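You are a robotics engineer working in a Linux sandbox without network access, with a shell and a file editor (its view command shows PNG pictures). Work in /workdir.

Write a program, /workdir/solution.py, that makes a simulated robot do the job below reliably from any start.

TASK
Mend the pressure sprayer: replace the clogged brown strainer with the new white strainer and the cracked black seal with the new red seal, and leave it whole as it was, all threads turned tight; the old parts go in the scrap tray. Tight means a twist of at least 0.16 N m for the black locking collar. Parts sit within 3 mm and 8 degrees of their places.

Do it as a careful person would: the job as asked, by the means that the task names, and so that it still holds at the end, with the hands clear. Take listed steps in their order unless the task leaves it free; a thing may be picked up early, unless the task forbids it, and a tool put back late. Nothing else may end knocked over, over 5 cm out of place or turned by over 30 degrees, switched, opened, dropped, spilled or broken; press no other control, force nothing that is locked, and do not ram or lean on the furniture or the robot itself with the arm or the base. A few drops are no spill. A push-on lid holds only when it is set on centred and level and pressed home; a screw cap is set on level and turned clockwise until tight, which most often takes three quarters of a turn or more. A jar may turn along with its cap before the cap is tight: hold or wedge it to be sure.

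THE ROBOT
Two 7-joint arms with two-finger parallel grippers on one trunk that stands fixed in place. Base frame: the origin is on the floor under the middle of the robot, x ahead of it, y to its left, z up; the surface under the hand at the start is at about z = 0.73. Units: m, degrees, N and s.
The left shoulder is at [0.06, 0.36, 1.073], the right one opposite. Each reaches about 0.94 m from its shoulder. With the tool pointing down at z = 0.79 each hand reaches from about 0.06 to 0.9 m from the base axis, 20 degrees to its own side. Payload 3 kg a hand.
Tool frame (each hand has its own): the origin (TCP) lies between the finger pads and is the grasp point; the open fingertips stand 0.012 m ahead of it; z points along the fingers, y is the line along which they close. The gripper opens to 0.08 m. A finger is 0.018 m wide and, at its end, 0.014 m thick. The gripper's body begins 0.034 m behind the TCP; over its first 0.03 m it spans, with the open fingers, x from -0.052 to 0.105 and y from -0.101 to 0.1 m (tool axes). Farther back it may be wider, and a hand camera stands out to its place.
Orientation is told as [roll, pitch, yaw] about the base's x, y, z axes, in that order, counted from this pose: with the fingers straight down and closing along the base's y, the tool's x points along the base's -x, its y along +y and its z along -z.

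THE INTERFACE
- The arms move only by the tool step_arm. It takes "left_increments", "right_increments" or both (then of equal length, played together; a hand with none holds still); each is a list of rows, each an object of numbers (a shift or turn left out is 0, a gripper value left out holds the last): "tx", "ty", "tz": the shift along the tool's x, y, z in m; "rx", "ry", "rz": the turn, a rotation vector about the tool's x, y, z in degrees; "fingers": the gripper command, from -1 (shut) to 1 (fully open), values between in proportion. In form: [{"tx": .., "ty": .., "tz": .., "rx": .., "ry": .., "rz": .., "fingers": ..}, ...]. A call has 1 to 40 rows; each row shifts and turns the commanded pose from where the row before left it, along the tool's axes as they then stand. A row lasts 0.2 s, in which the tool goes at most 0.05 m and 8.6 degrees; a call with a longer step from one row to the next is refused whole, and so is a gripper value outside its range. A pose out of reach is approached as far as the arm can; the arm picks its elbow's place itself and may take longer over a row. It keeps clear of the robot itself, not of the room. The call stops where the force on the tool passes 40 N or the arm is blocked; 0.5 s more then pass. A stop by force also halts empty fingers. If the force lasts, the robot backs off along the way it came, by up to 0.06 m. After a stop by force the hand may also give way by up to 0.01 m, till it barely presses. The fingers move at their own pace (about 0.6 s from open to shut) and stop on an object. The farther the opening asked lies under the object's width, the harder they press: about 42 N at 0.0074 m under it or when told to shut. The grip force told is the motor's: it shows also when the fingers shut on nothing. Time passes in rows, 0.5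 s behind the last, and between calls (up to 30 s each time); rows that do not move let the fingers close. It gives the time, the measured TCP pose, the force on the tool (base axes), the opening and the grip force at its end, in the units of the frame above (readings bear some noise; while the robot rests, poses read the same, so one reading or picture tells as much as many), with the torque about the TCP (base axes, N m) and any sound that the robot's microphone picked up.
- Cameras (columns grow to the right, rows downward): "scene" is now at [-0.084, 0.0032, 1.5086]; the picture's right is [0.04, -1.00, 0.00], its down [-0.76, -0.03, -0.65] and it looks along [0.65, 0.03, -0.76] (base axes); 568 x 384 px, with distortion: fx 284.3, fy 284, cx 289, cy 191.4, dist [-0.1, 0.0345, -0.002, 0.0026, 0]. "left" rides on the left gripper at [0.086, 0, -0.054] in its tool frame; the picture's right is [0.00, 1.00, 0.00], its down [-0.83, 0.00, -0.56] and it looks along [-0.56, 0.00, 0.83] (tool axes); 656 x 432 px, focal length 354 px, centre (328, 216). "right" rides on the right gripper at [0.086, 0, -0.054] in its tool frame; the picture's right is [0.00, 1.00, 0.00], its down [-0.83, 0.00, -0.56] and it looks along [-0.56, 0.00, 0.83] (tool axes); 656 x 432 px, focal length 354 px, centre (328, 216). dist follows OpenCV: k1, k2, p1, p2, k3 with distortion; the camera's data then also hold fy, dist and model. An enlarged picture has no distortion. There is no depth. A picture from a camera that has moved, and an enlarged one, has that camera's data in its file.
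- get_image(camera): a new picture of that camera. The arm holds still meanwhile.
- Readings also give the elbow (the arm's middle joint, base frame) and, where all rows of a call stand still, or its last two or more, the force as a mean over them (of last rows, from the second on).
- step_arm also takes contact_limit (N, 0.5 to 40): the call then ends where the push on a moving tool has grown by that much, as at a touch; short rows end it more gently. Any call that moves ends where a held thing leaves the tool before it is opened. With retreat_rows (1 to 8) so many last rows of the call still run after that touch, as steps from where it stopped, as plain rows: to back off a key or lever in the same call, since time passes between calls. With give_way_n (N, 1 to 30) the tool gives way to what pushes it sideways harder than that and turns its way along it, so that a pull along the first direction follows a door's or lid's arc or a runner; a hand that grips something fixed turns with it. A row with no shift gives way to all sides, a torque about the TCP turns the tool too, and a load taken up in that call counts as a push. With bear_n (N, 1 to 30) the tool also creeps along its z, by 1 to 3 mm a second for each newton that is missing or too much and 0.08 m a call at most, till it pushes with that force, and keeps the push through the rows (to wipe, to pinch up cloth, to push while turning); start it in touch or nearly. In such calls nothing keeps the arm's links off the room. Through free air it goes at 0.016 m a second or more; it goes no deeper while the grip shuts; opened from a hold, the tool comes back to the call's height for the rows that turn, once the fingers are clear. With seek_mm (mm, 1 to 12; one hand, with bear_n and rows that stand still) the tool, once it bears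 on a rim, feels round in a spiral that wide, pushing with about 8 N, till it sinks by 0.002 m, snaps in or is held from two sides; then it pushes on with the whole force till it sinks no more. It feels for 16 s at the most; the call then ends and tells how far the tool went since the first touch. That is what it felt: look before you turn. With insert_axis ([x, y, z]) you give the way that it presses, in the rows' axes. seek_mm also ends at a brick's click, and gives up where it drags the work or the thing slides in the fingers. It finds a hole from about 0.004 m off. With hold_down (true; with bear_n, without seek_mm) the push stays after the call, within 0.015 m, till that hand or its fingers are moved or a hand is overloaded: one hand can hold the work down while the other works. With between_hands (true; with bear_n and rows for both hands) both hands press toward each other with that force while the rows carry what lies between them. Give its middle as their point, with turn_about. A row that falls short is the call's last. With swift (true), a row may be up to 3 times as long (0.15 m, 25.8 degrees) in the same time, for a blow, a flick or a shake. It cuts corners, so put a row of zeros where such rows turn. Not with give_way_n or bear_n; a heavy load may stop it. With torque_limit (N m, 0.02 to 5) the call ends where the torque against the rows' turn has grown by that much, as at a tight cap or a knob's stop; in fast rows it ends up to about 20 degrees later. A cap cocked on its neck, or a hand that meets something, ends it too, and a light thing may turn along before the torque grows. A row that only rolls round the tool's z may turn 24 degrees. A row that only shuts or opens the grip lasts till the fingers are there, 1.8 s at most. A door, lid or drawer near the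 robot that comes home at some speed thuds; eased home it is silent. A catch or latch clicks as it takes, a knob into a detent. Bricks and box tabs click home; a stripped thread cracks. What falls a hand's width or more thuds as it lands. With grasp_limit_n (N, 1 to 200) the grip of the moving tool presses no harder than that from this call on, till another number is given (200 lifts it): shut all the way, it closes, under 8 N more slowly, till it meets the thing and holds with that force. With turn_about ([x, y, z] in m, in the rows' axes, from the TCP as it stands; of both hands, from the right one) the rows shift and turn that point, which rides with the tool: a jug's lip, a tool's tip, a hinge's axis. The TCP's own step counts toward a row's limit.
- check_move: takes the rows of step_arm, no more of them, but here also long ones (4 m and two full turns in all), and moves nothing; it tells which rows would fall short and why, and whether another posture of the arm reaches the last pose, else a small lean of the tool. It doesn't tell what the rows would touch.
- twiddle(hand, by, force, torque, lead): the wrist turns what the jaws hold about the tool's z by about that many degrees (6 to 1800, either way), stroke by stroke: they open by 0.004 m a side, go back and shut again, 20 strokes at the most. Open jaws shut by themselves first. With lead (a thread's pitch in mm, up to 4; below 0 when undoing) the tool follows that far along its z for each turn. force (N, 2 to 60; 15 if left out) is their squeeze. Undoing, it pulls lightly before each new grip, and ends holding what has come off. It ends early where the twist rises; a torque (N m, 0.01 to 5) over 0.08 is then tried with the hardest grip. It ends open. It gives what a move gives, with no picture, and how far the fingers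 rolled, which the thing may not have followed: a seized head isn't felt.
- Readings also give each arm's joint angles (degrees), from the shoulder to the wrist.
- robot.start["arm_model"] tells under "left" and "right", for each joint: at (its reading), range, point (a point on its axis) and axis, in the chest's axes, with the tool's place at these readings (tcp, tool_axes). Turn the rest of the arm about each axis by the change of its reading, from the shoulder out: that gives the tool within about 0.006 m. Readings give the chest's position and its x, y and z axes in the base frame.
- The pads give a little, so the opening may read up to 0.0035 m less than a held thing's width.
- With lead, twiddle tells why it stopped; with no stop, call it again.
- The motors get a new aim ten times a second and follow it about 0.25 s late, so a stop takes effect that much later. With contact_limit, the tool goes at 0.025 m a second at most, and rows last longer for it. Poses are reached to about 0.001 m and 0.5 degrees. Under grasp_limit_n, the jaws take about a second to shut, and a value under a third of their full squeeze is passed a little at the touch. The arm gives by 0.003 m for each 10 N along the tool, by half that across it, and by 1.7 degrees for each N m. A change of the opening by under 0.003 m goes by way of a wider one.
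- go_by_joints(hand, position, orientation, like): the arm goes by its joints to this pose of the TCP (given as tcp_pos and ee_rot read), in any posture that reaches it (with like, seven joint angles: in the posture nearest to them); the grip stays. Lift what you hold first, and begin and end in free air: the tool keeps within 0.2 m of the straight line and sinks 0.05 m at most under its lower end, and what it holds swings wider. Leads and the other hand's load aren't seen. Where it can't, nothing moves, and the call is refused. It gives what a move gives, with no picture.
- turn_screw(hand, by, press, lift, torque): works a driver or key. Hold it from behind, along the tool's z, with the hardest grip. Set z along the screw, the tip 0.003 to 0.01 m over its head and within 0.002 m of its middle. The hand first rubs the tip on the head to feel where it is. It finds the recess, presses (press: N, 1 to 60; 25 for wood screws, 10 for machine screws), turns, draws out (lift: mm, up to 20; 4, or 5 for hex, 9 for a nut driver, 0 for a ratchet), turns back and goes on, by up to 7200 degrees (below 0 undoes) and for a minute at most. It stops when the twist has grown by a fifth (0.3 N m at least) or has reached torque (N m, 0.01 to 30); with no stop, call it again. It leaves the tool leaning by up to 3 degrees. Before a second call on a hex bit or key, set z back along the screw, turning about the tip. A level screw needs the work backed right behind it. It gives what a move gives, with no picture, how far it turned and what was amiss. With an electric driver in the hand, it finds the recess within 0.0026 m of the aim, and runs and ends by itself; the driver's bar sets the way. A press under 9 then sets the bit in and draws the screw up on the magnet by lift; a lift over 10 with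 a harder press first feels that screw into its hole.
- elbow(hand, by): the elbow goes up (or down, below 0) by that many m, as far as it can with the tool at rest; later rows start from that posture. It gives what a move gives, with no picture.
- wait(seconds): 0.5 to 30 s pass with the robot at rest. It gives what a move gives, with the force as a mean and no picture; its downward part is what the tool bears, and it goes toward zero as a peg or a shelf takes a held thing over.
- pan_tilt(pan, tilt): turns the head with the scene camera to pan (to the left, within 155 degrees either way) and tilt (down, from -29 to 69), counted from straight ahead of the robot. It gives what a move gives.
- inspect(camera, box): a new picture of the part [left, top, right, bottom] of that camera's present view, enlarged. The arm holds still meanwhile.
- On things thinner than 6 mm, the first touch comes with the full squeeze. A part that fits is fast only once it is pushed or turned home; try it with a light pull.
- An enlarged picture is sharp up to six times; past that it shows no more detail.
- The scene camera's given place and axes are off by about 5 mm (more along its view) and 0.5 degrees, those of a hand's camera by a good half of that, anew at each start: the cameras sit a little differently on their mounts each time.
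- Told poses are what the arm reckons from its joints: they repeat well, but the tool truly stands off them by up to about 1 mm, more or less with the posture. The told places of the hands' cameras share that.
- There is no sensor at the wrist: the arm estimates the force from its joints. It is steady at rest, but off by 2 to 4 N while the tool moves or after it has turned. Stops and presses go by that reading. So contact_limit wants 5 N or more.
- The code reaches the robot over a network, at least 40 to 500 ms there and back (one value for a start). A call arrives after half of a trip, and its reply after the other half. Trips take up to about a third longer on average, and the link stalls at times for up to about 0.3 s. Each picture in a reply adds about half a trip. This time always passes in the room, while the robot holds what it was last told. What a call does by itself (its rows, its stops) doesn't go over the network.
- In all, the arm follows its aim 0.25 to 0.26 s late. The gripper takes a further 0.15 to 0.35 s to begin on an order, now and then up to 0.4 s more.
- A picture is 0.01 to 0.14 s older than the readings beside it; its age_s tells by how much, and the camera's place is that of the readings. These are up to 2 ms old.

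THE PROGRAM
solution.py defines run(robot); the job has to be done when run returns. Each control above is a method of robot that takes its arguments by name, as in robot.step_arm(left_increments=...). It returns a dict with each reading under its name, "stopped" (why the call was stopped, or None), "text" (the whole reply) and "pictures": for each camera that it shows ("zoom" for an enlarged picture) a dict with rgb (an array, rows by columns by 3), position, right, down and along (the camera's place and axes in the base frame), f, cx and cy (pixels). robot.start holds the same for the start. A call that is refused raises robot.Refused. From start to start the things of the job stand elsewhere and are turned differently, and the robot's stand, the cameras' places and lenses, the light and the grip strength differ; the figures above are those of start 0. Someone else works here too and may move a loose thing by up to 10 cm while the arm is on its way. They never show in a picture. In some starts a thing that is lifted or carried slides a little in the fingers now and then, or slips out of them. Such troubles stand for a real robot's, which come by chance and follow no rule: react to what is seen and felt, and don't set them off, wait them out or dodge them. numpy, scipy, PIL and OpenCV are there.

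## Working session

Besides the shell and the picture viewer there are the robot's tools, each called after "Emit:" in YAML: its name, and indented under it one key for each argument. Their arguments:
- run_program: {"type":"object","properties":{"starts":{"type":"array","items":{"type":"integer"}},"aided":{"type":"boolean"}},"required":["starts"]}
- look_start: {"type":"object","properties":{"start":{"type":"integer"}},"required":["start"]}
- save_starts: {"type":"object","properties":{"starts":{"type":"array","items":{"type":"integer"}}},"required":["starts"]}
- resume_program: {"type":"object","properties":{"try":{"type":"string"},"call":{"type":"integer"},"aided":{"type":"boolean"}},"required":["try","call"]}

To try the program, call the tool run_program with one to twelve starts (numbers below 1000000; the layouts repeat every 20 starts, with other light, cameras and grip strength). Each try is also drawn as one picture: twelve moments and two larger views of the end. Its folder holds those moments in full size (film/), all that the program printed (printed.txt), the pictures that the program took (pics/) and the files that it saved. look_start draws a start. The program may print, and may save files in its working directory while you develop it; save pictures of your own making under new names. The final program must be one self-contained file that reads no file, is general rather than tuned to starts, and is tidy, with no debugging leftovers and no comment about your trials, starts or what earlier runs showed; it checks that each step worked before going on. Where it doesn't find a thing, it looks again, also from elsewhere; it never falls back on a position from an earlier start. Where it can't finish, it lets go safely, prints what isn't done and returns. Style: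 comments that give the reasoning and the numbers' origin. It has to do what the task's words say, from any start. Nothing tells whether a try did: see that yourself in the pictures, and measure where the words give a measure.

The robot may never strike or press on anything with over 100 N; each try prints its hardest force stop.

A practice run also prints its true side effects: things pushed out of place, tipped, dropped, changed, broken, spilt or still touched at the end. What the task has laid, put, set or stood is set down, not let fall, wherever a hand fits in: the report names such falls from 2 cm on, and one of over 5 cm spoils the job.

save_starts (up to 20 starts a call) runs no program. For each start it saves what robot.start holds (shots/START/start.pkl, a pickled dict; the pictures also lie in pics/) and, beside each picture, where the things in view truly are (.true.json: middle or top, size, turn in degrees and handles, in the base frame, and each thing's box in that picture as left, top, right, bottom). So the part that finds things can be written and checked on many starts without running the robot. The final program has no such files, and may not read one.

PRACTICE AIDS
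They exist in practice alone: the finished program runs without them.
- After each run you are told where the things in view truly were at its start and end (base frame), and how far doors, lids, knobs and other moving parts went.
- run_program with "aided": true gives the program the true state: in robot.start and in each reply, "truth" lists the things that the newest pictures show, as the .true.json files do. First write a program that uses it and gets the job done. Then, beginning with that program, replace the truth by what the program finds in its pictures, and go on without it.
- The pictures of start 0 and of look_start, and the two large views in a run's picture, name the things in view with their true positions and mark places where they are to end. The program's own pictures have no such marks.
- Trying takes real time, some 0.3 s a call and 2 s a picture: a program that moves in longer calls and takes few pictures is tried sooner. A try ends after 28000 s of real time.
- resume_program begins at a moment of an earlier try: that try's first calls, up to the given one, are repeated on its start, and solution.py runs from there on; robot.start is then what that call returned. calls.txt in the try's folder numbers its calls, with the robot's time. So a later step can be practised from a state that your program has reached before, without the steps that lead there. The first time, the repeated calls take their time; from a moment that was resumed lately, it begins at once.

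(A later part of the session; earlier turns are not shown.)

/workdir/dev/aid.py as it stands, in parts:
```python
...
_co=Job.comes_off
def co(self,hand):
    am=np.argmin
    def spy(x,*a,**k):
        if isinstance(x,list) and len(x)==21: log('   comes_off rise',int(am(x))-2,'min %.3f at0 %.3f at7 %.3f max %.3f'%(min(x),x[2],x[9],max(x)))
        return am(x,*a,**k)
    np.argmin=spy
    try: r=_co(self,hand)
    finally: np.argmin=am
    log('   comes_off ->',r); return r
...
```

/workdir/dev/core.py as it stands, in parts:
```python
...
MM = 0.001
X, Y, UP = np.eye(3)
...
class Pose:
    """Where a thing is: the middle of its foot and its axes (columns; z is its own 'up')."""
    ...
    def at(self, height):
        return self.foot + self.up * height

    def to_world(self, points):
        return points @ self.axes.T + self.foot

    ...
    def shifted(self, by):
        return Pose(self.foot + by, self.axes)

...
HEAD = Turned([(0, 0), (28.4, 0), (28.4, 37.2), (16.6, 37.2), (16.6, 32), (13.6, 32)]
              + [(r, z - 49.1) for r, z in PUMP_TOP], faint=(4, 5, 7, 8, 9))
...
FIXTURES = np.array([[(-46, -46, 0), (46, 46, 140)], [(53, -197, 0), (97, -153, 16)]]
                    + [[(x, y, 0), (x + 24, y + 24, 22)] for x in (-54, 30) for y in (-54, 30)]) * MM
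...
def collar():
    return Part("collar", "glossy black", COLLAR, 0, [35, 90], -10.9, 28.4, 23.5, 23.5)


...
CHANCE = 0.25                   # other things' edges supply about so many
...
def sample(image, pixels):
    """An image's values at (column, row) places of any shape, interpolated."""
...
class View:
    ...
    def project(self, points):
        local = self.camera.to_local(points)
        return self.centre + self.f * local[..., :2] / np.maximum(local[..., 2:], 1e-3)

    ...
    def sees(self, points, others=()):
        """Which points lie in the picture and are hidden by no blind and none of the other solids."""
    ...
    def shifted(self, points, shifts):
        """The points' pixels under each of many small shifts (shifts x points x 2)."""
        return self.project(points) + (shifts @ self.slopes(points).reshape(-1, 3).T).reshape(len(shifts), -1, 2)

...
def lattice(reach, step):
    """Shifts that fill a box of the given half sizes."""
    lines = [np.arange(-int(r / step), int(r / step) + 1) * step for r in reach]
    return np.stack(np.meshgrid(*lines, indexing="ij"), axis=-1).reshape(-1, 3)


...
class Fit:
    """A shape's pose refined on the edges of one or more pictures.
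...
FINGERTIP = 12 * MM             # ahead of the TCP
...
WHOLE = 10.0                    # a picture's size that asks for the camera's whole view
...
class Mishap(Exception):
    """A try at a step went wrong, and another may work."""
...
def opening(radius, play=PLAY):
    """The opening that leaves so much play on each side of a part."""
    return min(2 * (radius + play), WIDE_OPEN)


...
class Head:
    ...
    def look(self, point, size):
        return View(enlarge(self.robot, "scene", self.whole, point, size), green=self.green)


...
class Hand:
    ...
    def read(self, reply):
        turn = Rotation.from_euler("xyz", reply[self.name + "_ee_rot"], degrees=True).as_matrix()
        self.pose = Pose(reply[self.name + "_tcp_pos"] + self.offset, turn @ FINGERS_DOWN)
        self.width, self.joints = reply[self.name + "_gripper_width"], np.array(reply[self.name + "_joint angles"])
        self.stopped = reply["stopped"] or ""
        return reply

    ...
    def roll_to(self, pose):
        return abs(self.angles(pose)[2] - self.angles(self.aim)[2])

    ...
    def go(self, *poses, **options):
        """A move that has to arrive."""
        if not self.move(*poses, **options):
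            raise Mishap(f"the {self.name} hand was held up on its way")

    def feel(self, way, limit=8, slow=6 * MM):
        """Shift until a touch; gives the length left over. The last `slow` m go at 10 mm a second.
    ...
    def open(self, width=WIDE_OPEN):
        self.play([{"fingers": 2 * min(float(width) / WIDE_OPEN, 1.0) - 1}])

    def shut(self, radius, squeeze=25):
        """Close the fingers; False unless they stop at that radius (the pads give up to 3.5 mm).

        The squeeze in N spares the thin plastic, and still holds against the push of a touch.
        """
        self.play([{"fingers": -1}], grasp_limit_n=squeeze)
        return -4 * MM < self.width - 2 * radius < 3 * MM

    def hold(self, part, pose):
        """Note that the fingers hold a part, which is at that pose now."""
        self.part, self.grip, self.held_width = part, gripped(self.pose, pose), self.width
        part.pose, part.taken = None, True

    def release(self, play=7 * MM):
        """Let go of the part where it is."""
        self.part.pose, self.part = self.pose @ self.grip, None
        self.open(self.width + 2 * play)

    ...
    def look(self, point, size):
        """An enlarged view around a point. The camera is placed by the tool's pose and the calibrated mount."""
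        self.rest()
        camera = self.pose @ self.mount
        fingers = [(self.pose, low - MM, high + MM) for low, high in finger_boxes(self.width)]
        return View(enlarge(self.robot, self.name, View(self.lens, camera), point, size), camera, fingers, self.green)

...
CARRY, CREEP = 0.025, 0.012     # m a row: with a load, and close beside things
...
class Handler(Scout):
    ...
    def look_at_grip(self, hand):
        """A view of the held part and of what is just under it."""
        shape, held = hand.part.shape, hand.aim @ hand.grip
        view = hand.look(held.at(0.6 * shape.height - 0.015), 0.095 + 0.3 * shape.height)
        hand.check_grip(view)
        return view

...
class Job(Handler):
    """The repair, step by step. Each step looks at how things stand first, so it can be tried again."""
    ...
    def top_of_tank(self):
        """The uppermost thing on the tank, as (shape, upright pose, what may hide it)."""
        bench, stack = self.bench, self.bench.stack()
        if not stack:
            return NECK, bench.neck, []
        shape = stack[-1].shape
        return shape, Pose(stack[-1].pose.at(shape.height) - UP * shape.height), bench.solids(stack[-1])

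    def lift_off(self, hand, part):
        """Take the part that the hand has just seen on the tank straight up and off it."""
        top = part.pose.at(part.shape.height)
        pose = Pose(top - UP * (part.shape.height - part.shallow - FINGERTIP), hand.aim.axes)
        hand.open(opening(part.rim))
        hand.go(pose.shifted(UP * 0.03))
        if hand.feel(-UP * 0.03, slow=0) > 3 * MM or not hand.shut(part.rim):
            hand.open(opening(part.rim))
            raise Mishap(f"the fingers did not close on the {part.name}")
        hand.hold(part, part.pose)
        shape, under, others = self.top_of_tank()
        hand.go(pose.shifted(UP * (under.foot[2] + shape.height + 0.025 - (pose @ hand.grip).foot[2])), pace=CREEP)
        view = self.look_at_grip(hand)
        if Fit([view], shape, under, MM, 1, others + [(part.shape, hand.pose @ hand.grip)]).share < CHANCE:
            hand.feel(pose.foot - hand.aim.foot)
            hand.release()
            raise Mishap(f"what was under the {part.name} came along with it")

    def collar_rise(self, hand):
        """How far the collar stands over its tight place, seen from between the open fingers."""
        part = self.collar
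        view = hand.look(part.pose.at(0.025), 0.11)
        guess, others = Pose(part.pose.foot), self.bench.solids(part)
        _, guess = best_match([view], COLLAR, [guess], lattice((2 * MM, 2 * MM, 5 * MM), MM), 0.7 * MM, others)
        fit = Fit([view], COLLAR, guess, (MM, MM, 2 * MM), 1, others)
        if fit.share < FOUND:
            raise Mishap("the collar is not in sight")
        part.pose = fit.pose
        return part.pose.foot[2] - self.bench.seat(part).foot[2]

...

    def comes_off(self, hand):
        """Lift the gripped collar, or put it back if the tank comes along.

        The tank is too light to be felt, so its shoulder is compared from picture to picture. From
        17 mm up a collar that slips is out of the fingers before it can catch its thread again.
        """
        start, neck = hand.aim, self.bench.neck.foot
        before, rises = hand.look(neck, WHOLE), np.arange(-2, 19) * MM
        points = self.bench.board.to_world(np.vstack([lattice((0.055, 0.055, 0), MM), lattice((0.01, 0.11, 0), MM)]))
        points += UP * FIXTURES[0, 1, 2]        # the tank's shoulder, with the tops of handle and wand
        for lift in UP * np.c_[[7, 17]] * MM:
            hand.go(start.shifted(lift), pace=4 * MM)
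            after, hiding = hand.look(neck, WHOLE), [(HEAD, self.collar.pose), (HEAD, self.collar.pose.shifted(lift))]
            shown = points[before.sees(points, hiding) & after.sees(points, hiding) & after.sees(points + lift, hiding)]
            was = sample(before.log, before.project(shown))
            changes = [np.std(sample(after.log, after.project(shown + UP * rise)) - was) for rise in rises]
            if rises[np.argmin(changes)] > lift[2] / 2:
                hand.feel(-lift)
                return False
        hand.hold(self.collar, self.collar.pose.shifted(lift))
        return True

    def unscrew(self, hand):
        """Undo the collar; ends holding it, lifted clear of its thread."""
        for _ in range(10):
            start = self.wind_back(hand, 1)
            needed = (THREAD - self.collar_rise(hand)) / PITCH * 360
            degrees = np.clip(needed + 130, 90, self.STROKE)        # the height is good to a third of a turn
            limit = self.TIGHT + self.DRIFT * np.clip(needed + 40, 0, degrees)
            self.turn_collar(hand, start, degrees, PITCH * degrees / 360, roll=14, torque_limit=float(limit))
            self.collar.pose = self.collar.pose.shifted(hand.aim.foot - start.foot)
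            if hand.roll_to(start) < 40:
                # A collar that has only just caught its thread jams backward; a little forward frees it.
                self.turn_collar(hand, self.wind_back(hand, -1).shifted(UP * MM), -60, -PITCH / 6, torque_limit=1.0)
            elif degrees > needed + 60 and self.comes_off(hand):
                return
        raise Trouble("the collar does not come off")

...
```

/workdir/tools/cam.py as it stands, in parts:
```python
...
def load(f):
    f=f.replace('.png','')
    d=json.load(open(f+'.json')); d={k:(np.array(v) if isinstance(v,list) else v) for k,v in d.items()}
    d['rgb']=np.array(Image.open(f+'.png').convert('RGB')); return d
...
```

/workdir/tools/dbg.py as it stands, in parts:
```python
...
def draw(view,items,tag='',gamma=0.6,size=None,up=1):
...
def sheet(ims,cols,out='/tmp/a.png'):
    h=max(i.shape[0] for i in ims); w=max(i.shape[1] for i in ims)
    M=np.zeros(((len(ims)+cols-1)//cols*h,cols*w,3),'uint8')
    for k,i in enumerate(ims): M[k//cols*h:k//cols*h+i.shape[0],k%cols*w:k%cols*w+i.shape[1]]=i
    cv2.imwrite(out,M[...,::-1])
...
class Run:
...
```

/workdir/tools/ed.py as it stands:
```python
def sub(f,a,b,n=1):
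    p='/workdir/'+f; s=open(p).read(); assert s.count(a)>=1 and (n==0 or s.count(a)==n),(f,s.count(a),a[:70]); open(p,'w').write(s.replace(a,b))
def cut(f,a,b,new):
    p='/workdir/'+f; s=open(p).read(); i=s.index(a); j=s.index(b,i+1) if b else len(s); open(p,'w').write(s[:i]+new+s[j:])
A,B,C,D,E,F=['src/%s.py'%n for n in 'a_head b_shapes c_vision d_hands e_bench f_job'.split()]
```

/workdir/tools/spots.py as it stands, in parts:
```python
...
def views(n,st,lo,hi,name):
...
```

```bash
cd /workdir && python3 - <<'EOF'
import cv2,numpy as np,json,glob
d='runs/042_start197/pics/'
fs=sorted((f for f in glob.glob(d+'*_zoom.png')),key=lambda f:int(f.split('/')[-1].split('_')[0]))
calls=[int(l.split()[0]) for l in open('runs/042_start197/calls.txt') if 'inspect' in l]
print(len(fs),len(calls)); M=dict(zip(calls,fs))
ims=[]
for k in (181,185,192,198):
    im=cv2.imread(M[k]); j=json.load(open(M[k][:-3]+'json'))
    print(k,M[k],{a:np.round(b,4).tolist() for a,b in j.items() if a in('position','along','right')})
    im=(255*(im/255)**.7).astype('uint8'); im=cv2.resize(im,(520,342)); cv2.putText(im,str(k),(5,18),0,.6,(0,255,255)); ims.append(im)
cv2.imwrite('/tmp/a.png',np.vstack([np.hstack(ims[:2]),np.hstack(ims[2:])]))
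EOF
```

```text
300 300
181 runs/042_start197/pics/212_zoom.png {'position': [0.3832, 0.0164, 1.1857], 'right': [0.2483, 0.9499, -0.1898], 'along': [-0.0239, -0.1899, -0.9816]}
185 runs/042_start197/pics/216_zoom.png {'position': [0.3331, 0.1864, 1.0222], 'right': [0.5318, 0.8469, 0.002], 'along': [0.478, -0.2982, -0.8261]}
192 runs/042_start197/pics/224_zoom.png {'position': [0.3323, 0.1871, 1.0791], 'right': [0.5394, 0.842, 0.0007], 'along': [0.4743, -0.3032, -0.8265]}
198 runs/042_start197/pics/230_zoom.png {'position': [0.3389, -0.0623, 1.1869], 'right': [0.498, 0.8672, -0.0012], 'along': [0.0634, -0.0378, -0.9972]}
```

View /tmp/a.png

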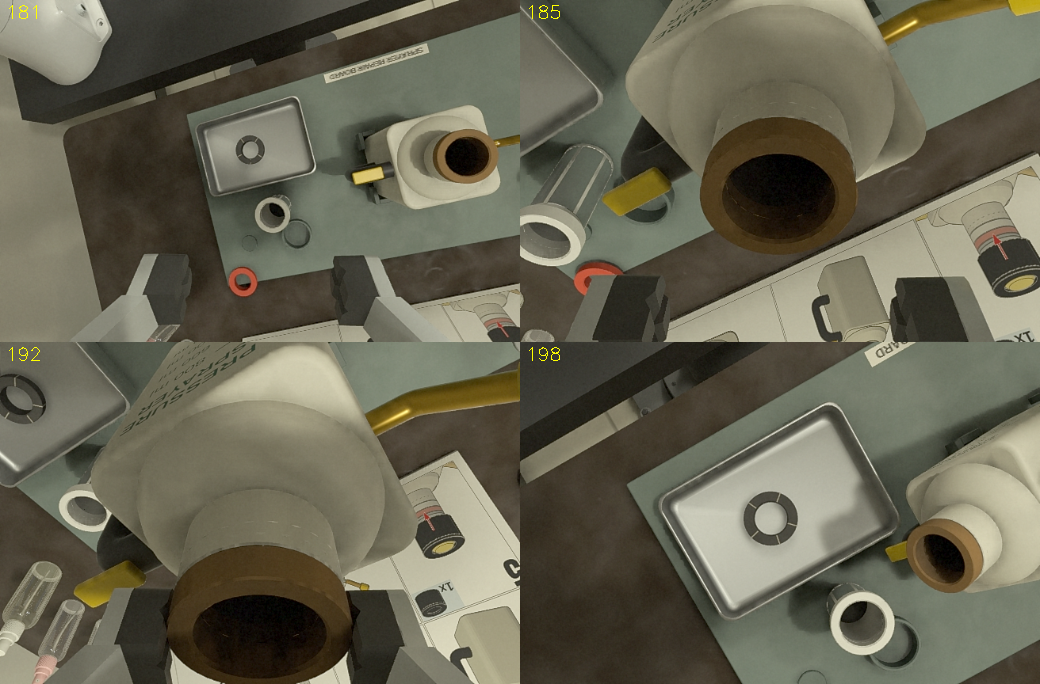

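```bash
cd /workdir && cat > solution.py <<'EOF'
import numpy as np
def run(robot):
    s=robot.start
    print('tcp',s['left_tcp_pos'],s['left_ee_rot'],s['left_gripper_width'],s['left_ft_force'],s['stopped'])
    r=robot.get_image(camera='left'); print('cam',r['pictures']['left']['position'])
    for t in r.get('truth') or []:
        if 'brown' in t['name'] or 'tank' in t['name']: print(t['name'],t.get('centre'),t.get('size'))
EOF
```

```text
(no output)
```

Emit:
resume_program:
  try: "042_start197"
  call: 188
  aided: true

```text
start 197: the program ran to its end; ended at 255 s after 1 calls; force stops 0; side effects: none; picture: runs/043_start197/film.png
truly, at the start (base frame, m): new white strainer middle [0.432, -0.052, 0.78], turned 88.0 degrees; new red seal middle [0.537, -0.139, 0.744], turned 90.0 degrees; yellow-handled air pump middle [0.405, 0.14, 0.917], turned -90.0 degrees; black locking collar middle [0.405, 0.14, 0.922], turned -90.0 degrees; scrap tray top [0.333, -0.065, 0.742], turned -90.0 degrees; white spray button middle [0.513, -0.255, 0.839], slid to -0.0 (shut 0.0, open 0.005); white spray head middle [0.513, -0.255, 0.807], turned 70.0 degrees; pink spray button middle [0.582, -0.281, 0.837], slid to -0.0 (shut 0.0, open 0.005); purple spray button middle [0.639, -0.273, 0.837], slid to -0.0 (shut 0.0, open 0.005); pink spray head middle [0.582, -0.281, 0.805], turned -140.0 degrees; purple spray head middle [0.639, -0.273, 0.805], turned -30.0 degrees; flip lid of the solution bottle middle [0.744, -0.288, 0.893], turned to -0.0 degrees (shut 0.0, open 150.0); teal cap middle [0.744, -0.289, 0.883], turned 160.0 degrees; white-topped spray bottle middle [0.513, -0.255, 0.777], turned 70.0 degrees; pressure sprayer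 tank middle [0.405, 0.147, 0.826], turned -90.0 degrees; dip tube of the white head middle [0.512, -0.251, 0.756], turned to -0.1 degrees (shut -32.0, open 32.0)
truly, at the end (base frame, m): new white strainer middle [0.432, -0.052, 0.78], turned 88.0 degrees; new red seal middle [0.537, -0.139, 0.744], turned 90.0 degrees; yellow-handled air pump middle [0.48, 0.314, 0.801], turned -61.0 degrees; black locking collar middle [0.397, 0.374, 0.756], turned 173.0 degrees; clogged brown strainer middle [0.405, 0.14, 0.881], turned -87.0 degrees; cracked black seal middle [0.333, -0.074, 0.748], turned -85.0 degrees; scrap tray top [0.333, -0.065, 0.742], turned -90.0 degrees; pressure sprayer tank middle [0.405, 0.148, 0.826], turned -90.0 degrees; sprayer repair board middle [0.395, 0.14, 0.756], turned -90.0 degrees; scrap tray middle [0.333, -0.065, 0.753], turned -90.0 degrees; pressure sprayer leaflet middle [0.72, 0.047, 0.863], turned -87.0 degrees; white spray button middle [0.513, -0.255, 0.839], slid to -0.0 (shut 0.0, open 0.005); white spray head middle [0.513, -0.255, 0.807], turned 70.0 degrees; orange hose coupling middle [0.447, 0.495, 0.737], turned -90.0 degrees; pink spray button middle [0.582, -0.281, 0.837], slid to -0.0 (shut 0.0, open 0.005); white suction hose middle [0.328, 0.515, 0.734]
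truly, parts that move: white spray button slides from 0 (shut) to 5 (open) mm: -0 at the start, -0 to -0 on the way, -0 at the end; pink spray button slides from 0 (shut) to 5 (open) mm: -0 at the start, -0 to -0 on the way, -0 at the end; purple spray button slides from 0 (shut) to 5 (open) mm: -0 at the start, -0 to -0 on the way, -0 at the end; flip lid of the solution bottle turns from 0 (shut) to 150 (open) degrees: -0 at the start, -0 to -0 on the way, -0 at the end; dip tube of the white head turns from -32 (shut) to 32 (open) degrees: -0.1 at the start, -0.1 to -0.1 on the way, -0.1 at the end; blue spray button slides from 0 (shut) to 5 (open) mm: -0 at the start, -0 to -0 on the way, -0 at the end; green spray button slides from 0 (shut) to 5 (open) mm: -0 at the start, -0 to -0 on the way, -0 at the end; dip tube of the pink head turns from -32 (shut) to 32 (open) degrees: -0.1 at the start, -0.1 to -0.1 on the way, -0.1 at the end
tcp [0.4053, 0.139, 0.9252] [0.1, 0.0, -32.7] 0.0636 [0.1, -0.6, 0.8] None
cam [0.3331 0.1861 0.9806]
clogged brown strainer [0.405, 0.14, 0.881] [0.046, 0.046, 0.085]
pressure sprayer tank [0.405, 0.148, 0.826] [0.199, 0.092, 0.176]
```

```bash
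cd /workdir && ./mk final >/dev/null; python3 - <<'EOF'
import re,glob,numpy as np
rows=[]
for f in sorted(glob.glob('runs/03[2-9]_*/log.txt')):
    t=open(f).read(); m={h:(list(map(float,a.split())),list(map(float,b.split()))) for h,a,b in re.findall(r'calibrate (left|right) \[([^\]]*)\] \[([^\]]*)\]',t)}
    if len(m)==2: rows.append((f[5:17],*m['left'][0],m['right'][0][2],m['left'][1][2]))
a=np.array([r[1:] for r in rows]); print(len(a))
for x in (405,455,505,555,605):
    s=abs(a[:,0]-x)<10
    if s.any(): print(x,s.sum(),'left %.2f sd %.2f min %.1f max %.1f | right %.2f sd %.2f min %.1f max %.1f'%(*[g(a[s,2]-903.1) for g in (np.mean,np.std,np.min,np.max)],*[g(a[s,3]-903.1) for g in (np.mean,np.std,np.min,np.max)]))
print(sorted(rows,key=lambda r:r[3])[:5])
EOF
grep -h -B1 "feel" runs/036_*/log.txt | grep -A1 TOUCH | grep feel | cut -c1-110 | head -8
```

```text
60
405 11 left -0.10 sd 0.36 min -0.7 max 0.7 | right -0.03 sd 0.57 min -1.3 max 0.7
455 15 left 0.17 sd 0.43 min -0.7 max 1.0 | right 0.31 sd 0.51 min -0.3 max 1.9
505 19 left 0.13 sd 0.43 min -0.5 max 1.5 | right 0.09 sd 0.40 min -0.6 max 1.0
555 7 left 0.34 sd 0.24 min 0.1 max 0.8 | right 0.17 sd 0.17 min -0.1 max 0.5
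605 8 left 0.10 sd 0.46 min -0.9 max 0.7 | right 0.20 sd 0.47 min -0.4 max 1.3
[('034_start166', 605.5, 140.4, 902.2, 903.4, -51.0), ('033_start154', 404.8, 89.6, 902.4, 903.0, -54.4), ('036_start185', 454.8, 39.7, 902.4, 903.4, -50.2), ('034_start170', 454.9, 140.0, 902.5, 905.0, -52.0), ('034_start168', 505.4, 140.1, 902.6, 903.8, -52.5)]
#104 200s    feel 32.00 left 2.27 off [-0.5 -0.6 0.0] F [-0.6 -0.3 -0.4]
#200 361s    feel 32.00 left 2.95 off [0.4 -0.1 0.0] F [1.6 0.7 -0.9]
#244 443s    feel 70.04 left 4.35 off [-0.2 -0.4 0.0] F [1.1 -0.3 0.9]
#323 582s    feel 72.82 left 1.62 off [0.9 0.2 0.0] F [-0.8 1.3 1.3]
#362 650s    feel 61.68 left 1.53 off [0.6 -0.3 0.0] F [-1.1 -1.1 1.6]
#104 168s    feel 32.00 left 2.43 off [-0.1 -0.5 0.0] F [-0.9 -0.5 -0.6]
#128 201s    feel 39.89 left 1.80 off [1.4 0.3 0.0] F [0.6 -1.0 0.2]
#161 248s    feel 32.00 left 2.11 off [-0.1 -0.2 0.0] F [0.8 1.1 -2.0]
```

```bash
cd /workdir && diff -rq src /tmp/src_039; cd tools && python3 - <<'EOF'
from ed import *
s=open(F).read()
a=s.index('    def lift_off(self, hand, part):'); b=s.index('    def collar_rise(self, hand):')
s=s[:a]+'''    def comes_off(self, hand, shape, pose):
        """Lift what is gripped (a shape at a pose) a little; if the tank comes along, put it back and give False.

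        The tank is too light to be felt, so its shoulder is compared from picture to picture. At 17 mm
        it is still between its corner stops, and a collar that slips can no longer catch its thread.
        """
        start, neck = hand.aim, self.bench.neck.foot
        before, rises = hand.look(neck, WHOLE), np.arange(-2, 19) * MM
        points = self.bench.board.to_world(np.vstack([lattice((0.055, 0.055, 0), MM), lattice((0.01, 0.11, 0), MM)]))
        points += UP * FIXTURES[0, 1, 2]        # the tank's shoulder, with the tops of handle and wand
        for lift in UP * np.c_[[7, 17]] * MM:
            hand.go(start.shifted(lift), pace=4 * MM)
            after, hiding = hand.look(neck, WHOLE), [(shape, pose), (shape, pose.shifted(lift))]
            shown = points[before.sees(points, hiding) & after.sees(points, hiding) & after.sees(points + lift, hiding)]
            was = sample(before.log, before.project(shown))
            changes = [np.std(sample(after.log, after.project(shown + UP * rise)) - was) for rise in rises]
            if rises[np.argmin(changes)] > lift[2] / 2:
                hand.feel(-lift)
                return False
        return True

    def lift_off(self, hand, part):
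        """Take the part that the hand has just seen on the tank straight up and off it."""
        seen, top = part.pose, part.pose.at(part.shape.height)
        pose = Pose(top - UP * (part.shape.height - part.shallow - FINGERTIP), hand.aim.axes)
        hand.open(opening(part.rim))
        hand.go(pose.shifted(UP * 0.03))
        if hand.feel(-UP * 0.03, slow=0) > 3 * MM or not hand.shut(part.rim):
            hand.open(opening(part.rim))
            raise Mishap(f"the fingers did not close on the {part.name}")
        hand.hold(part, seen)
        if self.comes_off(hand, part.shape, seen):
            shape, under, others = self.top_of_tank()
            hand.go(pose.shifted(UP * (under.foot[2] + shape.height + 0.025 - seen.foot[2])), pace=CREEP)
            view = self.look_at_grip(hand)
            if Fit([view], shape, under, MM, 1, others + [(part.shape, hand.pose @ hand.grip)]).share >= CHANCE:
                return
            hand.feel(pose.foot - hand.aim.foot)
        hand.release()
        # The fingertips may have reached past the part, so next time they stop higher; 3 mm of it still hold.
        part.shallow = min(part.shallow + 1.5 * MM, part.shape.height - 3 * MM)
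        raise Mishap(f"what was under the {part.name} came along with it")

'''+s[b:]
a=s.index('    def comes_off(self, hand):'); b=s.index('    def unscrew(self, hand):')
s=s[:a]+s[b:]
open(F,'w').write(s)
sub(F,'''            self.collar.pose = self.collar.pose.shifted(hand.aim.foot - start.foot)
            if hand.roll_to(start) < 40:''','''            end = hand.aim
            self.collar.pose = self.collar.pose.shifted(end.foot - start.foot)
            if hand.roll_to(start) < 40:''')
sub(F,'''            elif degrees > needed + 60 and self.comes_off(hand):
                return''','''            elif degrees > needed + 60 and self.comes_off(hand, HEAD, self.collar.pose):
                hand.hold(self.collar, self.collar.pose.shifted(hand.pose.foot - end.foot))
                return''')
s=open('../dev/aid.py').read().replace('def co(self,hand):','def co(self,hand,*a):').replace('r=_co(self,hand)','r=_co(self,hand,*a)')
open('../dev/aid.py','w').write(s)
EOF
cd /workdir; awk 'length>120' src/*.py
cat > dev/exp_low.py <<'EOF'


_st=Job.steps
def _steps(self):
    # grip 3.2 mm too deep, as a bad height calibration would
    self.old_strainer.shallow-=3.2*MM; self.old_seal.shallow-=3.2*MM
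    return _st(self)[:5]
Job.steps=_steps
EOF
./mk dev/exp_low.py
```

```text
2214 /workdir/solution.pyTraceback (most recent call last):
  File "<stdin>", line 2, in <module>
FileNotFoundError: [Errno 2] No such file or directory: 'src/f_job.py'
```

```bash
cd /workdir && python3 - <<'EOF'
F='/workdir/src/f_job.py'
s=open(F).read()
a=s.index('    def comes_off(self, hand):'); b=s.index('    def unscrew(self, hand):')
s=s[:a]+s[b:]
a=s.index('    def lift_off(self, hand, part):'); b=s.index('    def collar_rise(self, hand):')
s=s[:a]+'''    def comes_off(self, hand, shape, pose):
        """Lift what is gripped (a shape at a pose) a little; if the tank comes along, put it back and give False.

        The tank is too light to be felt, so its shoulder is compared from picture to picture. At 17 mm
        it is still between its corner stops, and a collar that slips can no longer catch its thread.
        """
        start, neck = hand.aim, self.bench.neck.foot
        before, rises = hand.look(neck, WHOLE), np.arange(-2, 19) * MM
        points = self.bench.board.to_world(np.vstack([lattice((0.055, 0.055, 0), MM), lattice((0.01, 0.11, 0), MM)]))
        points += UP * FIXTURES[0, 1, 2]        # the tank's shoulder, with the tops of handle and wand
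        for lift in UP * np.c_[[7, 17]] * MM:
            hand.go(start.shifted(lift), pace=4 * MM)
            after, hiding = hand.look(neck, WHOLE), [(shape, pose), (shape, pose.shifted(lift))]
            shown = points[before.sees(points, hiding) & after.sees(points, hiding) & after.sees(points + lift, hiding)]
            was = sample(before.log, before.project(shown))
            changes = [np.std(sample(after.log, after.project(shown + UP * rise)) - was) for rise in rises]
            if rises[np.argmin(changes)] > lift[2] / 2:
                hand.feel(-lift)
                return False
        return True

    def lift_off(self, hand, part):
        """Take the part that the hand has just seen on the tank straight up and off it."""
        seen, top = part.pose, part.pose.at(part.shape.height)
        pose = Pose(top - UP * (part.shape.height - part.shallow - FINGERTIP), hand.aim.axes)
        hand.open(opening(part.rim))
        hand.go(pose.shifted(UP * 0.03))
        if hand.feel(-UP * 0.03, slow=0) > 3 * MM or not hand.shut(part.rim):
            hand.open(opening(part.rim))
            raise Mishap(f"the fingers did not close on the {part.name}")
        hand.hold(part, seen)
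        if self.comes_off(hand, part.shape, seen):
            shape, under, others = self.top_of_tank()
            hand.go(pose.shifted(UP * (under.foot[2] + shape.height + 0.025 - seen.foot[2])), pace=CREEP)
            view = self.look_at_grip(hand)
            if Fit([view], shape, under, MM, 1, others + [(part.shape, hand.pose @ hand.grip)]).share >= CHANCE:
                return
            hand.feel(pose.foot - hand.aim.foot)
        hand.release()
        # The fingertips may have reached past the part, so next time they stop higher; 3 mm of it still hold.
        part.shallow = min(part.shallow + 1.5 * MM, part.shape.height - 3 * MM)
        raise Mishap(f"what was under the {part.name} came along with it")

'''+s[b:]
def rep(a,b):
    global s
    assert s.count(a)==1,a
    s=s.replace(a,b)
rep('''            self.collar.pose = self.collar.pose.shifted(hand.aim.foot - start.foot)
            if hand.roll_to(start) < 40:''','''            end = hand.aim
            self.collar.pose = self.collar.pose.shifted(end.foot - start.foot)
            if hand.roll_to(start) < 40:''')
rep('''            elif degrees > needed + 60 and self.comes_off(hand):
                return''','''            elif degrees > needed + 60 and self.comes_off(hand, HEAD, self.collar.pose):
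                hand.hold(self.collar, self.collar.pose.shifted(UP * (hand.pose.foot - end.foot)))
                return''')
open(F,'w').write(s)
s=open('dev/aid.py').read()
rep('def co(self,hand):','def co(self,hand,*b):'); rep('r=_co(self,hand)','r=_co(self,hand,*b)')
open('dev/aid.py','w').write(s)
EOF
awk 'length>120' src/*.py; diff src/f_job.py /tmp/src_039/f_job.py | grep -c '^[<>]'; cat dev/exp_low.py; ./mk dev/exp_low.py
```

```text
69


_st=Job.steps
def _steps(self):
    # grip 3.2 mm too deep, as a bad height calibration would
    self.old_strainer.shallow-=3.2*MM; self.old_seal.shallow-=3.2*MM
    return _st(self)[:5]
Job.steps=_steps
2219 /workdir/solution.py
```

Emit:
run_program:
  starts: [197,193,185]
  aided: true

```text
start 197: the program ran to its end; ended at 681 s after 522 calls; force stops 0; side effects: sprayer old seal was dropped, not set down; picture: runs/044_start197/film.png
truly, at the start (base frame, m): new white strainer middle [0.432, -0.052, 0.78], turned 88.0 degrees; new red seal middle [0.537, -0.139, 0.744], turned 90.0 degrees; yellow-handled air pump middle [0.405, 0.14, 0.917], turned -90.0 degrees; black locking collar middle [0.405, 0.14, 0.922], turned -90.0 degrees; scrap tray top [0.333, -0.065, 0.742], turned -90.0 degrees; white spray button middle [0.513, -0.255, 0.839], slid to -0.0 (shut 0.0, open 0.005); white spray head middle [0.513, -0.255, 0.807], turned 70.0 degrees; pink spray button middle [0.582, -0.281, 0.837], slid to -0.0 (shut 0.0, open 0.005); purple spray button middle [0.639, -0.273, 0.837], slid to -0.0 (shut 0.0, open 0.005); pink spray head middle [0.582, -0.281, 0.805], turned -140.0 degrees; purple spray head middle [0.639, -0.273, 0.805], turned -30.0 degrees; flip lid of the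 solution bottle middle [0.744, -0.288, 0.893], turned to -0.0 degrees (shut 0.0, open 150.0); teal cap middle [0.744, -0.289, 0.883], turned 160.0 degrees; white-topped spray bottle middle [0.513, -0.255, 0.777], turned 70.0 degrees; pressure sprayer tank middle [0.405, 0.147, 0.826], turned -90.0 degrees; dip tube of the white head middle [0.512, -0.251, 0.756], turned to -0.1 degrees (shut -32.0, open 32.0)
truly, at the end (base frame, m): new white strainer middle [0.432, -0.052, 0.78], turned 88.0 degrees; new red seal middle [0.537, -0.139, 0.744], turned 90.0 degrees; yellow-handled air pump middle [0.48, 0.314, 0.801], turned -63.0 degrees; black locking collar middle [0.396, 0.374, 0.756], turned 177.0 degrees; clogged brown strainer middle [0.333, -0.033, 0.784], turned -89.0 degrees; cracked black seal middle [0.435, 0.234, 0.744], turned 180.0 degrees; scrap tray top [0.333, -0.065, 0.742], turned -90.0 degrees; white spray button middle [0.513, -0.255, 0.839], slid to -0.0 (shut 0.0, open 0.005); white spray head middle [0.513, -0.255, 0.807], turned 70.0 degrees; blue spray button middle [0.52, 0.55, 0.837], slid to -0.0 (shut 0.0, open 0.005); pink spray button middle [0.582, -0.281, 0.837], slid to -0.0 (shut 0.0, open 0.005); pressure sprayer tank middle [0.405, 0.148, 0.826], turned -90.0 degrees; blue spray head middle [0.52, 0.55, 0.805], turned 0.0 degrees; pink spray head middle [0.582, -0.281, 0.805], turned -140.0 degrees
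truly, parts that move: white spray button slides from 0 (shut) to 5 (open) mm: -0 at the start, -0 to -0 on the way, -0 at the end; pink spray button slides from 0 (shut) to 5 (open) mm: -0 at the start, -0 to -0 on the way, -0 at the end; purple spray button slides from 0 (shut) to 5 (open) mm: -0 at the start, -0 to -0 on the way, -0 at the end; flip lid of the solution bottle turns from 0 (shut) to 150 (open) degrees: -0 at the start, -0 to -0 on the way, -0 at the end; dip tube of the white head turns from -32 (shut) to 32 (open) degrees: -0.1 at the start, -0.1 to -0.1 on the way, -0.1 at the end; blue spray button slides from 0 (shut) to 5 (open) mm: -0 at the start, -0 to -0 on the way, -0 at the end; green spray button slides from 0 (shut) to 5 (open) mm: -0 at the start, -0 to -0 on the way, -0 at the end
Setback: the old seal slipped out of the fingers.
Setback: no hand can get at the old seal.
Setback: no hand can get at the old seal.
Setback: no hand can get at the old seal.
Setback: what was under the old strainer came along with it.
Setback: what was under the old strainer came along with it.
The sprayer is mended and the old parts are in the scrap tray.

start 193: the program ran to its end; ended at 672 s after 445 calls; force stops 0; side effects: none; picture: runs/044_start193/film.png
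truly, at the start (base frame, m): new white strainer middle [0.739, 0.009, 0.78], turned -47.0 degrees; new red seal middle [0.732, 0.089, 0.744], turned 128.0 degrees; yellow-handled air pump middle [0.605, 0.14, 0.917], turned -90.0 degrees; black locking collar middle [0.605, 0.14, 0.922], turned -90.0 degrees; scrap tray top [0.533, -0.065, 0.742], turned -90.0 degrees; white spray button middle [0.712, -0.255, 0.839], slid to -0.0 (shut 0.0, open 0.005); white spray head middle [0.712, -0.255, 0.807], turned 70.0 degrees; pink spray button middle [0.782, -0.282, 0.837], slid to -0.0 (shut 0.0, open 0.005); pink spray head middle [0.782, -0.282, 0.805], turned -140.0 degrees; white-topped spray bottle middle [0.712, -0.255, 0.777], turned 70.0 degrees; scrap tray middle [0.533, -0.065, 0.753], turned -90.0 degrees; pressure sprayer tank middle [0.605, 0.147, 0.826], turned -90.0 degrees; dip tube of the white head middle [0.712, -0.251, 0.756], turned to -0.1 degrees (shut -32.0, open 32.0); purple spray button middle [0.839, -0.273, 0.837], slid to -0.0 (shut 0.0, open 0.005)
truly, at the end (base frame, m): new white strainer middle [0.739, 0.009, 0.78], turned -47.0 degrees; new red seal middle [0.732, 0.089, 0.744], turned 128.0 degrees; yellow-handled air pump middle [0.679, 0.315, 0.801], turned -79.0 degrees; black locking collar middle [0.557, 0.372, 0.756], turned 171.0 degrees; clogged brown strainer middle [0.552, -0.148, 0.786], turned -135.0 degrees; cracked black seal middle [0.537, -0.072, 0.744], turned -143.0 degrees; scrap tray top [0.551, -0.181, 0.741], turned -90.0 degrees
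truly, parts that move: white spray button slides from 0 (shut) to 5 (open) mm: -0 at the start, -0 to -0 on the way, -0 at the end; pink spray button slides from 0 (shut) to 5 (open) mm: -0 at the start, -0 to -0 on the way, -0 at the end; dip tube of the white head turns from -32 (shut) to 32 (open) degrees: -0.1 at the start, -0.1 to -0.1 on the way, -0.1 at the end; purple spray button slides from 0 (shut) to 5 (open) mm: -0 at the start, -0 to -0 on the way, -0 at the end; blue spray button slides from 0 (shut) to 5 (open) mm: -0 at the start, -0 to -0 on the way, -0 at the end; green spray button slides from 0 (shut) to 5 (open) mm: -0 at the start, -0 to -0 on the way, -0 at the end
Setback: the collar slipped out of the fingers.
Setback: the pump slipped out of the fingers.
Setback: something is in the way of the old seal.
Setback: the old seal slipped out of the fingers.
Setback: no hand can get at the old seal.
Setback: the old seal is not in the tray.
Setback: what was under the old strainer came along with it.
The sprayer is mended and the old parts are in the scrap tray.

start 185: the program ran to its end; ended at 672 s after 393 calls; force stops 1, the hardest at 45 N; side effects: none; picture: runs/044_start185/film.png
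truly, at the start (base frame, m): new white strainer middle [0.511, -0.173, 0.78], turned -143.0 degrees; new red seal middle [0.587, -0.031, 0.744], turned 75.0 degrees; yellow-handled air pump middle [0.455, 0.04, 0.917], turned -90.0 degrees; black locking collar middle [0.455, 0.04, 0.922], turned -90.0 degrees; scrap tray top [0.383, -0.165, 0.742], turned -90.0 degrees; blue spray button middle [0.57, 0.45, 0.837], slid to -0.0 (shut 0.0, open 0.005); white spray button middle [0.563, -0.355, 0.839], slid to -0.0 (shut 0.0, open 0.005); blue spray head middle [0.57, 0.45, 0.805], turned 0.0 degrees; white spray head middle [0.563, -0.355, 0.807], turned 70.0 degrees; green spray button middle [0.68, 0.47, 0.839], slid to -0.0 (shut 0.0, open 0.005); pink spray button middle [0.632, -0.381, 0.837], slid to -0.0 (shut 0.0, open 0.005); green spray head middle [0.68, 0.47, 0.807], turned -120.0 degrees; pressure sprayer tank middle [0.455, 0.047, 0.826], turned -90.0 degrees; purple spray button middle [0.689, -0.373, 0.837], slid to -0.0 (shut 0.0, open 0.005); pink spray head middle [0.632, -0.381, 0.805], turned -140.0 degrees; flip lid of the solution bottle middle [0.794, -0.388, 0.893], turned to -0.0 degrees (shut 0.0, open 150.0)
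truly, at the end (base frame, m): new white strainer middle [0.511, -0.173, 0.78], turned -143.0 degrees; new red seal middle [0.587, -0.031, 0.744], turned 75.0 degrees; yellow-handled air pump middle [0.531, 0.215, 0.801], turned -68.0 degrees; black locking collar middle [0.415, 0.278, 0.756], turned 143.0 degrees; clogged brown strainer middle [0.363, -0.127, 0.784], turned -113.0 degrees; cracked black seal middle [0.393, -0.174, 0.748], turned 141.0 degrees; scrap tray top [0.383, -0.165, 0.742], turned -90.0 degrees; white spray button middle [0.563, -0.355, 0.839], slid to -0.0 (shut 0.0, open 0.005); white spray head middle [0.563, -0.355, 0.807], turned 70.0 degrees; blue spray button middle [0.57, 0.45, 0.837], slid to -0.0 (shut 0.0, open 0.005); blue spray head middle [0.57, 0.45, 0.805], turned 0.0 degrees; white suction hose middle [0.378, 0.415, 0.734]; pink spray button middle [0.632, -0.381, 0.837], slid to -0.0 (shut 0.0, open 0.005); white suction hose middle [0.378, 0.493, 0.734]
truly, parts that move: blue spray button slides from 0 (shut) to 5 (open) mm: -0 at the start, -0 to -0 on the way, -0 at the end; white spray button slides from 0 (shut) to 5 (open) mm: -0 at the start, -0 to -0 on the way, -0 at the end; green spray button slides from 0 (shut) to 5 (open) mm: -0 at the start, -0 to -0 on the way, -0 at the end; pink spray button slides from 0 (shut) to 5 (open) mm: -0 at the start, -0 to -0 on the way, -0 at the end; purple spray button slides from 0 (shut) to 5 (open) mm: -0 at the start, -0 to -0 on the way, -0 at the end; flip lid of the solution bottle turns from 0 (shut) to 150 (open) degrees: -0 at the start, -0 to -0 on the way, -0 at the end; dip tube of the white head turns from -32 (shut) to 32 (open) degrees: -0.1 at the start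, -0.1 to -0.1 on the way, -0.1 at the end
Setback: the collar slipped out of the fingers.
Setback: the left hand was held up on its way.
Setback: the old seal slipped out of the fingers.
Setback: what was under the old strainer came along with it.
The sprayer is mended and the old parts are in the scrap tray.
```

```bash
cd /workdir; for s in 197 193 185; do echo "== $s"; grep "!!!\|comes_off\|left the tool\|heard\|lift_off\|passed\|put_down\|lower_into\| 40 N\|blocked" runs/044_start$s/log.txt | cut -c1-130 | grep -v "comes_off ->"; done
```

```text
== 197
#94 140s    comes_off rise 1 min 0.099 at0 0.108 at7 0.303 max 0.495
#97 142s    comes_off rise 1 min 0.172 at0 0.178 at7 0.275 max 0.444
#98 144s put_down left
#111 165s lift_off left pump
#120 174s    comes_off rise 1 min 0.115 at0 0.117 at7 0.295 max 0.462
#123 176s    comes_off rise 0 min 0.165 at0 0.165 at7 0.288 max 0.456
#126 180s    fit r35 lift_off SEAL 0.66 [-0.5 1.7 5.7] tilt 0.31
#126 180s lower_into left
#129 184s    fit r37 lower_into STAND 0.65 [74.5 175.9 -176.1] tilt 0.00
#129 184s    fit r38 lower_into STAND 0.70 [74.6 176.0 -176.1] tilt 0.00
#132 187s    fit r40 lower_into STAND 0.74 [74.4 175.9 -176.2] tilt 0.00
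#132 187s    fit r41 lower_into STAND 0.74 [74.4 175.9 -176.2] tilt 0.00
#154 216s lift_off left old seal
#163 225s    comes_off rise 1 min 0.202 at0 0.206 at7 0.368 max 0.565
#166 228s    comes_off rise 1 min 0.225 at0 0.233 at7 0.296 max 0.502
#169 230s    fit r49 lift_off STRAINER 0.34 [-0.0 -0.1 -75.0] tilt 0.16
#169 230s put_down left
#170 233s      > step_arm heard: thud | stopped in row 9 (left hand): the held thing left the tool
#171 234s !!! Mishap the old seal slipped out of the fingers
#246 328s !!! Mishap no hand can get at the old seal
#312 416s !!! Mishap no hand can get at the old seal
#375 498s !!! Mishap no hand can get at the old seal
#394 528s lift_off left old strainer
#403 536s    comes_off rise 6 min 0.174 at0 0.321 at7 0.197 max 0.486
#406 540s !!! Mishap what was under the old strainer came along with it
#441 585s lift_off left old strainer
#450 594s    comes_off rise 7 min 0.064 at0 0.245 at7 0.064 max 0.357
#453 598s !!! Mishap what was under the old strainer came along with it
#488 643s lift_off left old strainer
#497 652s    comes_off rise 0 min 0.074 at0 0.074 at7 0.189 max 0.375
#500 654s    comes_off rise 1 min 0.129 at0 0.130 at7 0.181 max 0.308
#503 657s    fit r137 lift_off NECK 0.79 [0.7 1.1 0.3] tilt 0.32
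#503 657s put_down left
#508 665s    fit r140 put_down TRAY 0.82 [-71.8 -202.7 -175.5] tilt 0.00
== 193
#94 152s    comes_off rise 0 min 0.085 at0 0.085 at7 0.314 max 0.464
#97 155s    comes_off rise 1 min 0.168 at0 0.168 at7 0.315 max 0.462
#98 157s put_down left
#99 166s      > step_arm stopped in row 29 (left hand): the held thing left the tool
#100 167s !!! Mishap the collar slipped out of the fingers
#108 176s lift_off left pump
#117 186s    comes_off rise 0 min 0.091 at0 0.091 at7 0.311 max 0.482
#120 189s    comes_off rise 0 min 0.152 at0 0.152 at7 0.295 max 0.471
#123 193s    fit r35 lift_off SEAL 0.59 [-0.3 -0.4 5.2] tilt 0.38
#123 193s lower_into left
#126 200s !!! Mishap the pump slipped out of the fingers
#148 231s lift_off left old seal
#157 240s    comes_off rise 0 min 0.118 at0 0.118 at7 0.353 max 0.539
#160 243s    comes_off rise 1 min 0.137 at0 0.138 at7 0.288 max 0.510
#163 246s    fit r44 lift_off STRAINER 0.41 [0.3 -0.1 -74.9] tilt 0.19
#163 246s put_down left
#168 256s    fit r47 put_down TRAY 0.96 [-73.6 -204.3 -175.3] tilt 0.00
#171 260s !!! Mishap something is in the way of the old seal
#188 284s      > go_by_joints heard: thud | stopped (left hand): the held thing left the tool
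#189 286s !!! Mishap the old seal slipped out of the fingers
#257 383s !!! Mishap no hand can get at the old seal
#329 504s put_down left
#334 512s    fit r91 put_down TRAY 0.46 [-72.6 -203.2 -175.7] tilt 0.00
#348 532s !!! Mishap the old seal is not in the tray
#364 558s lift_off left old strainer
#373 568s    comes_off rise 6 min 0.139 at0 0.319 at7 0.148 max 0.464
#376 572s !!! Mishap what was under the old strainer came along with it
#411 628s lift_off left old strainer
#420 637s    comes_off rise 0 min 0.078 at0 0.078 at7 0.235 max 0.441
#423 640s    comes_off rise 1 min 0.137 at0 0.145 at7 0.218 max 0.356
#426 643s    fit r107 lift_off NECK 0.75 [-0.2 0.7 0.3] tilt 0.16
#426 643s put_down left
#431 652s    fit r110 put_down TRAY 0.81 [-53.5 -320.9 -176.1] tilt 0.00
== 185
#94 169s    comes_off rise 1 min 0.079 at0 0.083 at7 0.274 max 0.477
#97 173s    comes_off rise 1 min 0.142 at0 0.147 at7 0.245 max 0.427
#98 175s put_down left
#99 182s      > step_arm heard: thud | stopped in row 27 (left hand): the held thing left the tool
#100 184s !!! Mishap the collar slipped out of the fingers
#108 195s lift_off left pump
#117 207s    comes_off rise 0 min 0.082 at0 0.082 at7 0.282 max 0.484
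#120 210s    comes_off rise 1 min 0.140 at0 0.143 at7 0.268 max 0.444
#123 215s    fit r35 lift_off SEAL 0.65 [-0.4 0.5 5.6] tilt 0.60
#123 215s lower_into left
#126 220s    fit r37 lower_into STAND 0.70 [74.9 175.2 -176.0] tilt 0.00
#126 220s    fit r38 lower_into STAND 0.70 [74.9 175.2 -176.0] tilt 0.00
#129 223s    fit r40 lower_into STAND 0.73 [74.8 175.1 -176.1] tilt 0.00
#129 223s    fit r41 lower_into STAND 0.73 [74.8 175.1 -176.1] tilt 0.00
#151 262s lift_off left old seal
#160 274s    comes_off rise 0 min 0.213 at0 0.213 at7 0.425 max 0.573
#163 277s    comes_off rise 1 min 0.245 at0 0.247 at7 0.302 max 0.531
#166 281s    fit r49 lift_off STRAINER 0.26 [0.1 -0.2 -75.3] tilt 0.12
#166 281s put_down left
#167 284s      > step_arm stopped in row 6 (left hand): the force on the tool passed its limit at 45 N (the readings are from afte
#167 284s !!! Mishap the left hand was held up on its way
#198 338s put_down left
#199 363s      > step_arm heard: thud | stopped in row 16 (left hand): the held thing left the tool
#200 364s !!! Mishap the old seal slipped out of the fingers
#279 494s put_down right
#284 503s    fit r89 put_down TRAY 0.75 [-71.6 -204.3 -176.1] tilt 0.00
#312 546s lift_off left old strainer
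#321 558s    comes_off rise 6 min 0.133 at0 0.279 at7 0.134 max 0.419
#324 563s !!! Mishap what was under the old strainer came along with it
#359 620s lift_off left old strainer
#368 632s    comes_off rise 2 min 0.127 at0 0.155 at7 0.264 max 0.491
#371 635s    comes_off rise 7 min 0.192 at0 0.219 at7 0.192 max 0.383
#374 640s    fit r105 lift_off NECK 0.78 [0.5 1.2 0.4] tilt 0.10
#374 640s put_down left
#379 648s    fit r108 put_down TRAY 0.87 [-71.8 -206.1 -175.6] tilt 0.00
```

```bash
cd /workdir && grep -n "^CHANCE\|^FOUND\|^SURE\|CHANCE, " src/c_vision.py; for s in SEAL STRAINER NECK; do echo -n "$s: "; grep -h "lift_off $s" runs/03[2-9]_*/log.txt | awk '{print $7}' | sort -n | awk '{a[NR]=$1} END{print NR, a[1],a[2],a[3],a[4],a[int(NR/2)],a[NR]}'; done; sed -n '/^#163 /,/^#171 .*!!!/p' runs/044_start193/log.txt | cut -c1-170; ./py - <<'EOF'
import sys; sys.path.insert(0,'tools')
from dbg import *
ims=[]
for st,k in ((197,49),(193,44),(185,49)):
    r=Run(44,st)[k]; ims.append(draw(r.views[0],[],'%d'%st,size=(400,263)))
sheet(ims,3)
EOF
```

```text
6:CHANCE = 0.25                   # other things' edges supply about so many
7:FOUND = 0.4                     # enough where the thing is expected
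8:SURE = 0.6                      # enough where it may be anywhere
SEAL: 60 0.57 0.59 0.60 0.61 0.67 0.74
STRAINER: 62 0.70 0.76 0.77 0.78 0.85 0.93
NECK: 60 0.68 0.70 0.72 0.73 0.82 0.90
#163 246s    grip r43 old seal 0.81 [-0.2 0.1 14.8] was [0.5 0.0 15.0] lean [-0.3 0.4] err [-0.1 -0.1 0.1] ttilt 0
#163 246s    fit r44 lift_off STRAINER 0.41 [0.3 -0.1 -74.9] tilt 0.19
#163 246s put_down left
#163 246s    choose r45 left cost 0.50 clear 17.21 [0.2 -0.5 -30.0] [-73.7 -215.1 18.9]
#166 254s    grip r46 old seal 0.67 [2.5 0.1 11.5] was [-0.2 0.1 14.8] lean [-15.0 -0.8] err [5.5 -3.1 -0.7] ttilt 49
#168 256s    fit r47 put_down TRAY 0.96 [-73.6 -204.3 -175.3] tilt 0.00
#170 259s      > step_arm stopped in row 6 (left hand): TOUCH
#170 259s    feel 32.00 left 8.12 off [0.9 -0.2 0.0] F [2.6 0.0 2.6]
#171 260s !!! Mishap something is in the way of the old seal
```

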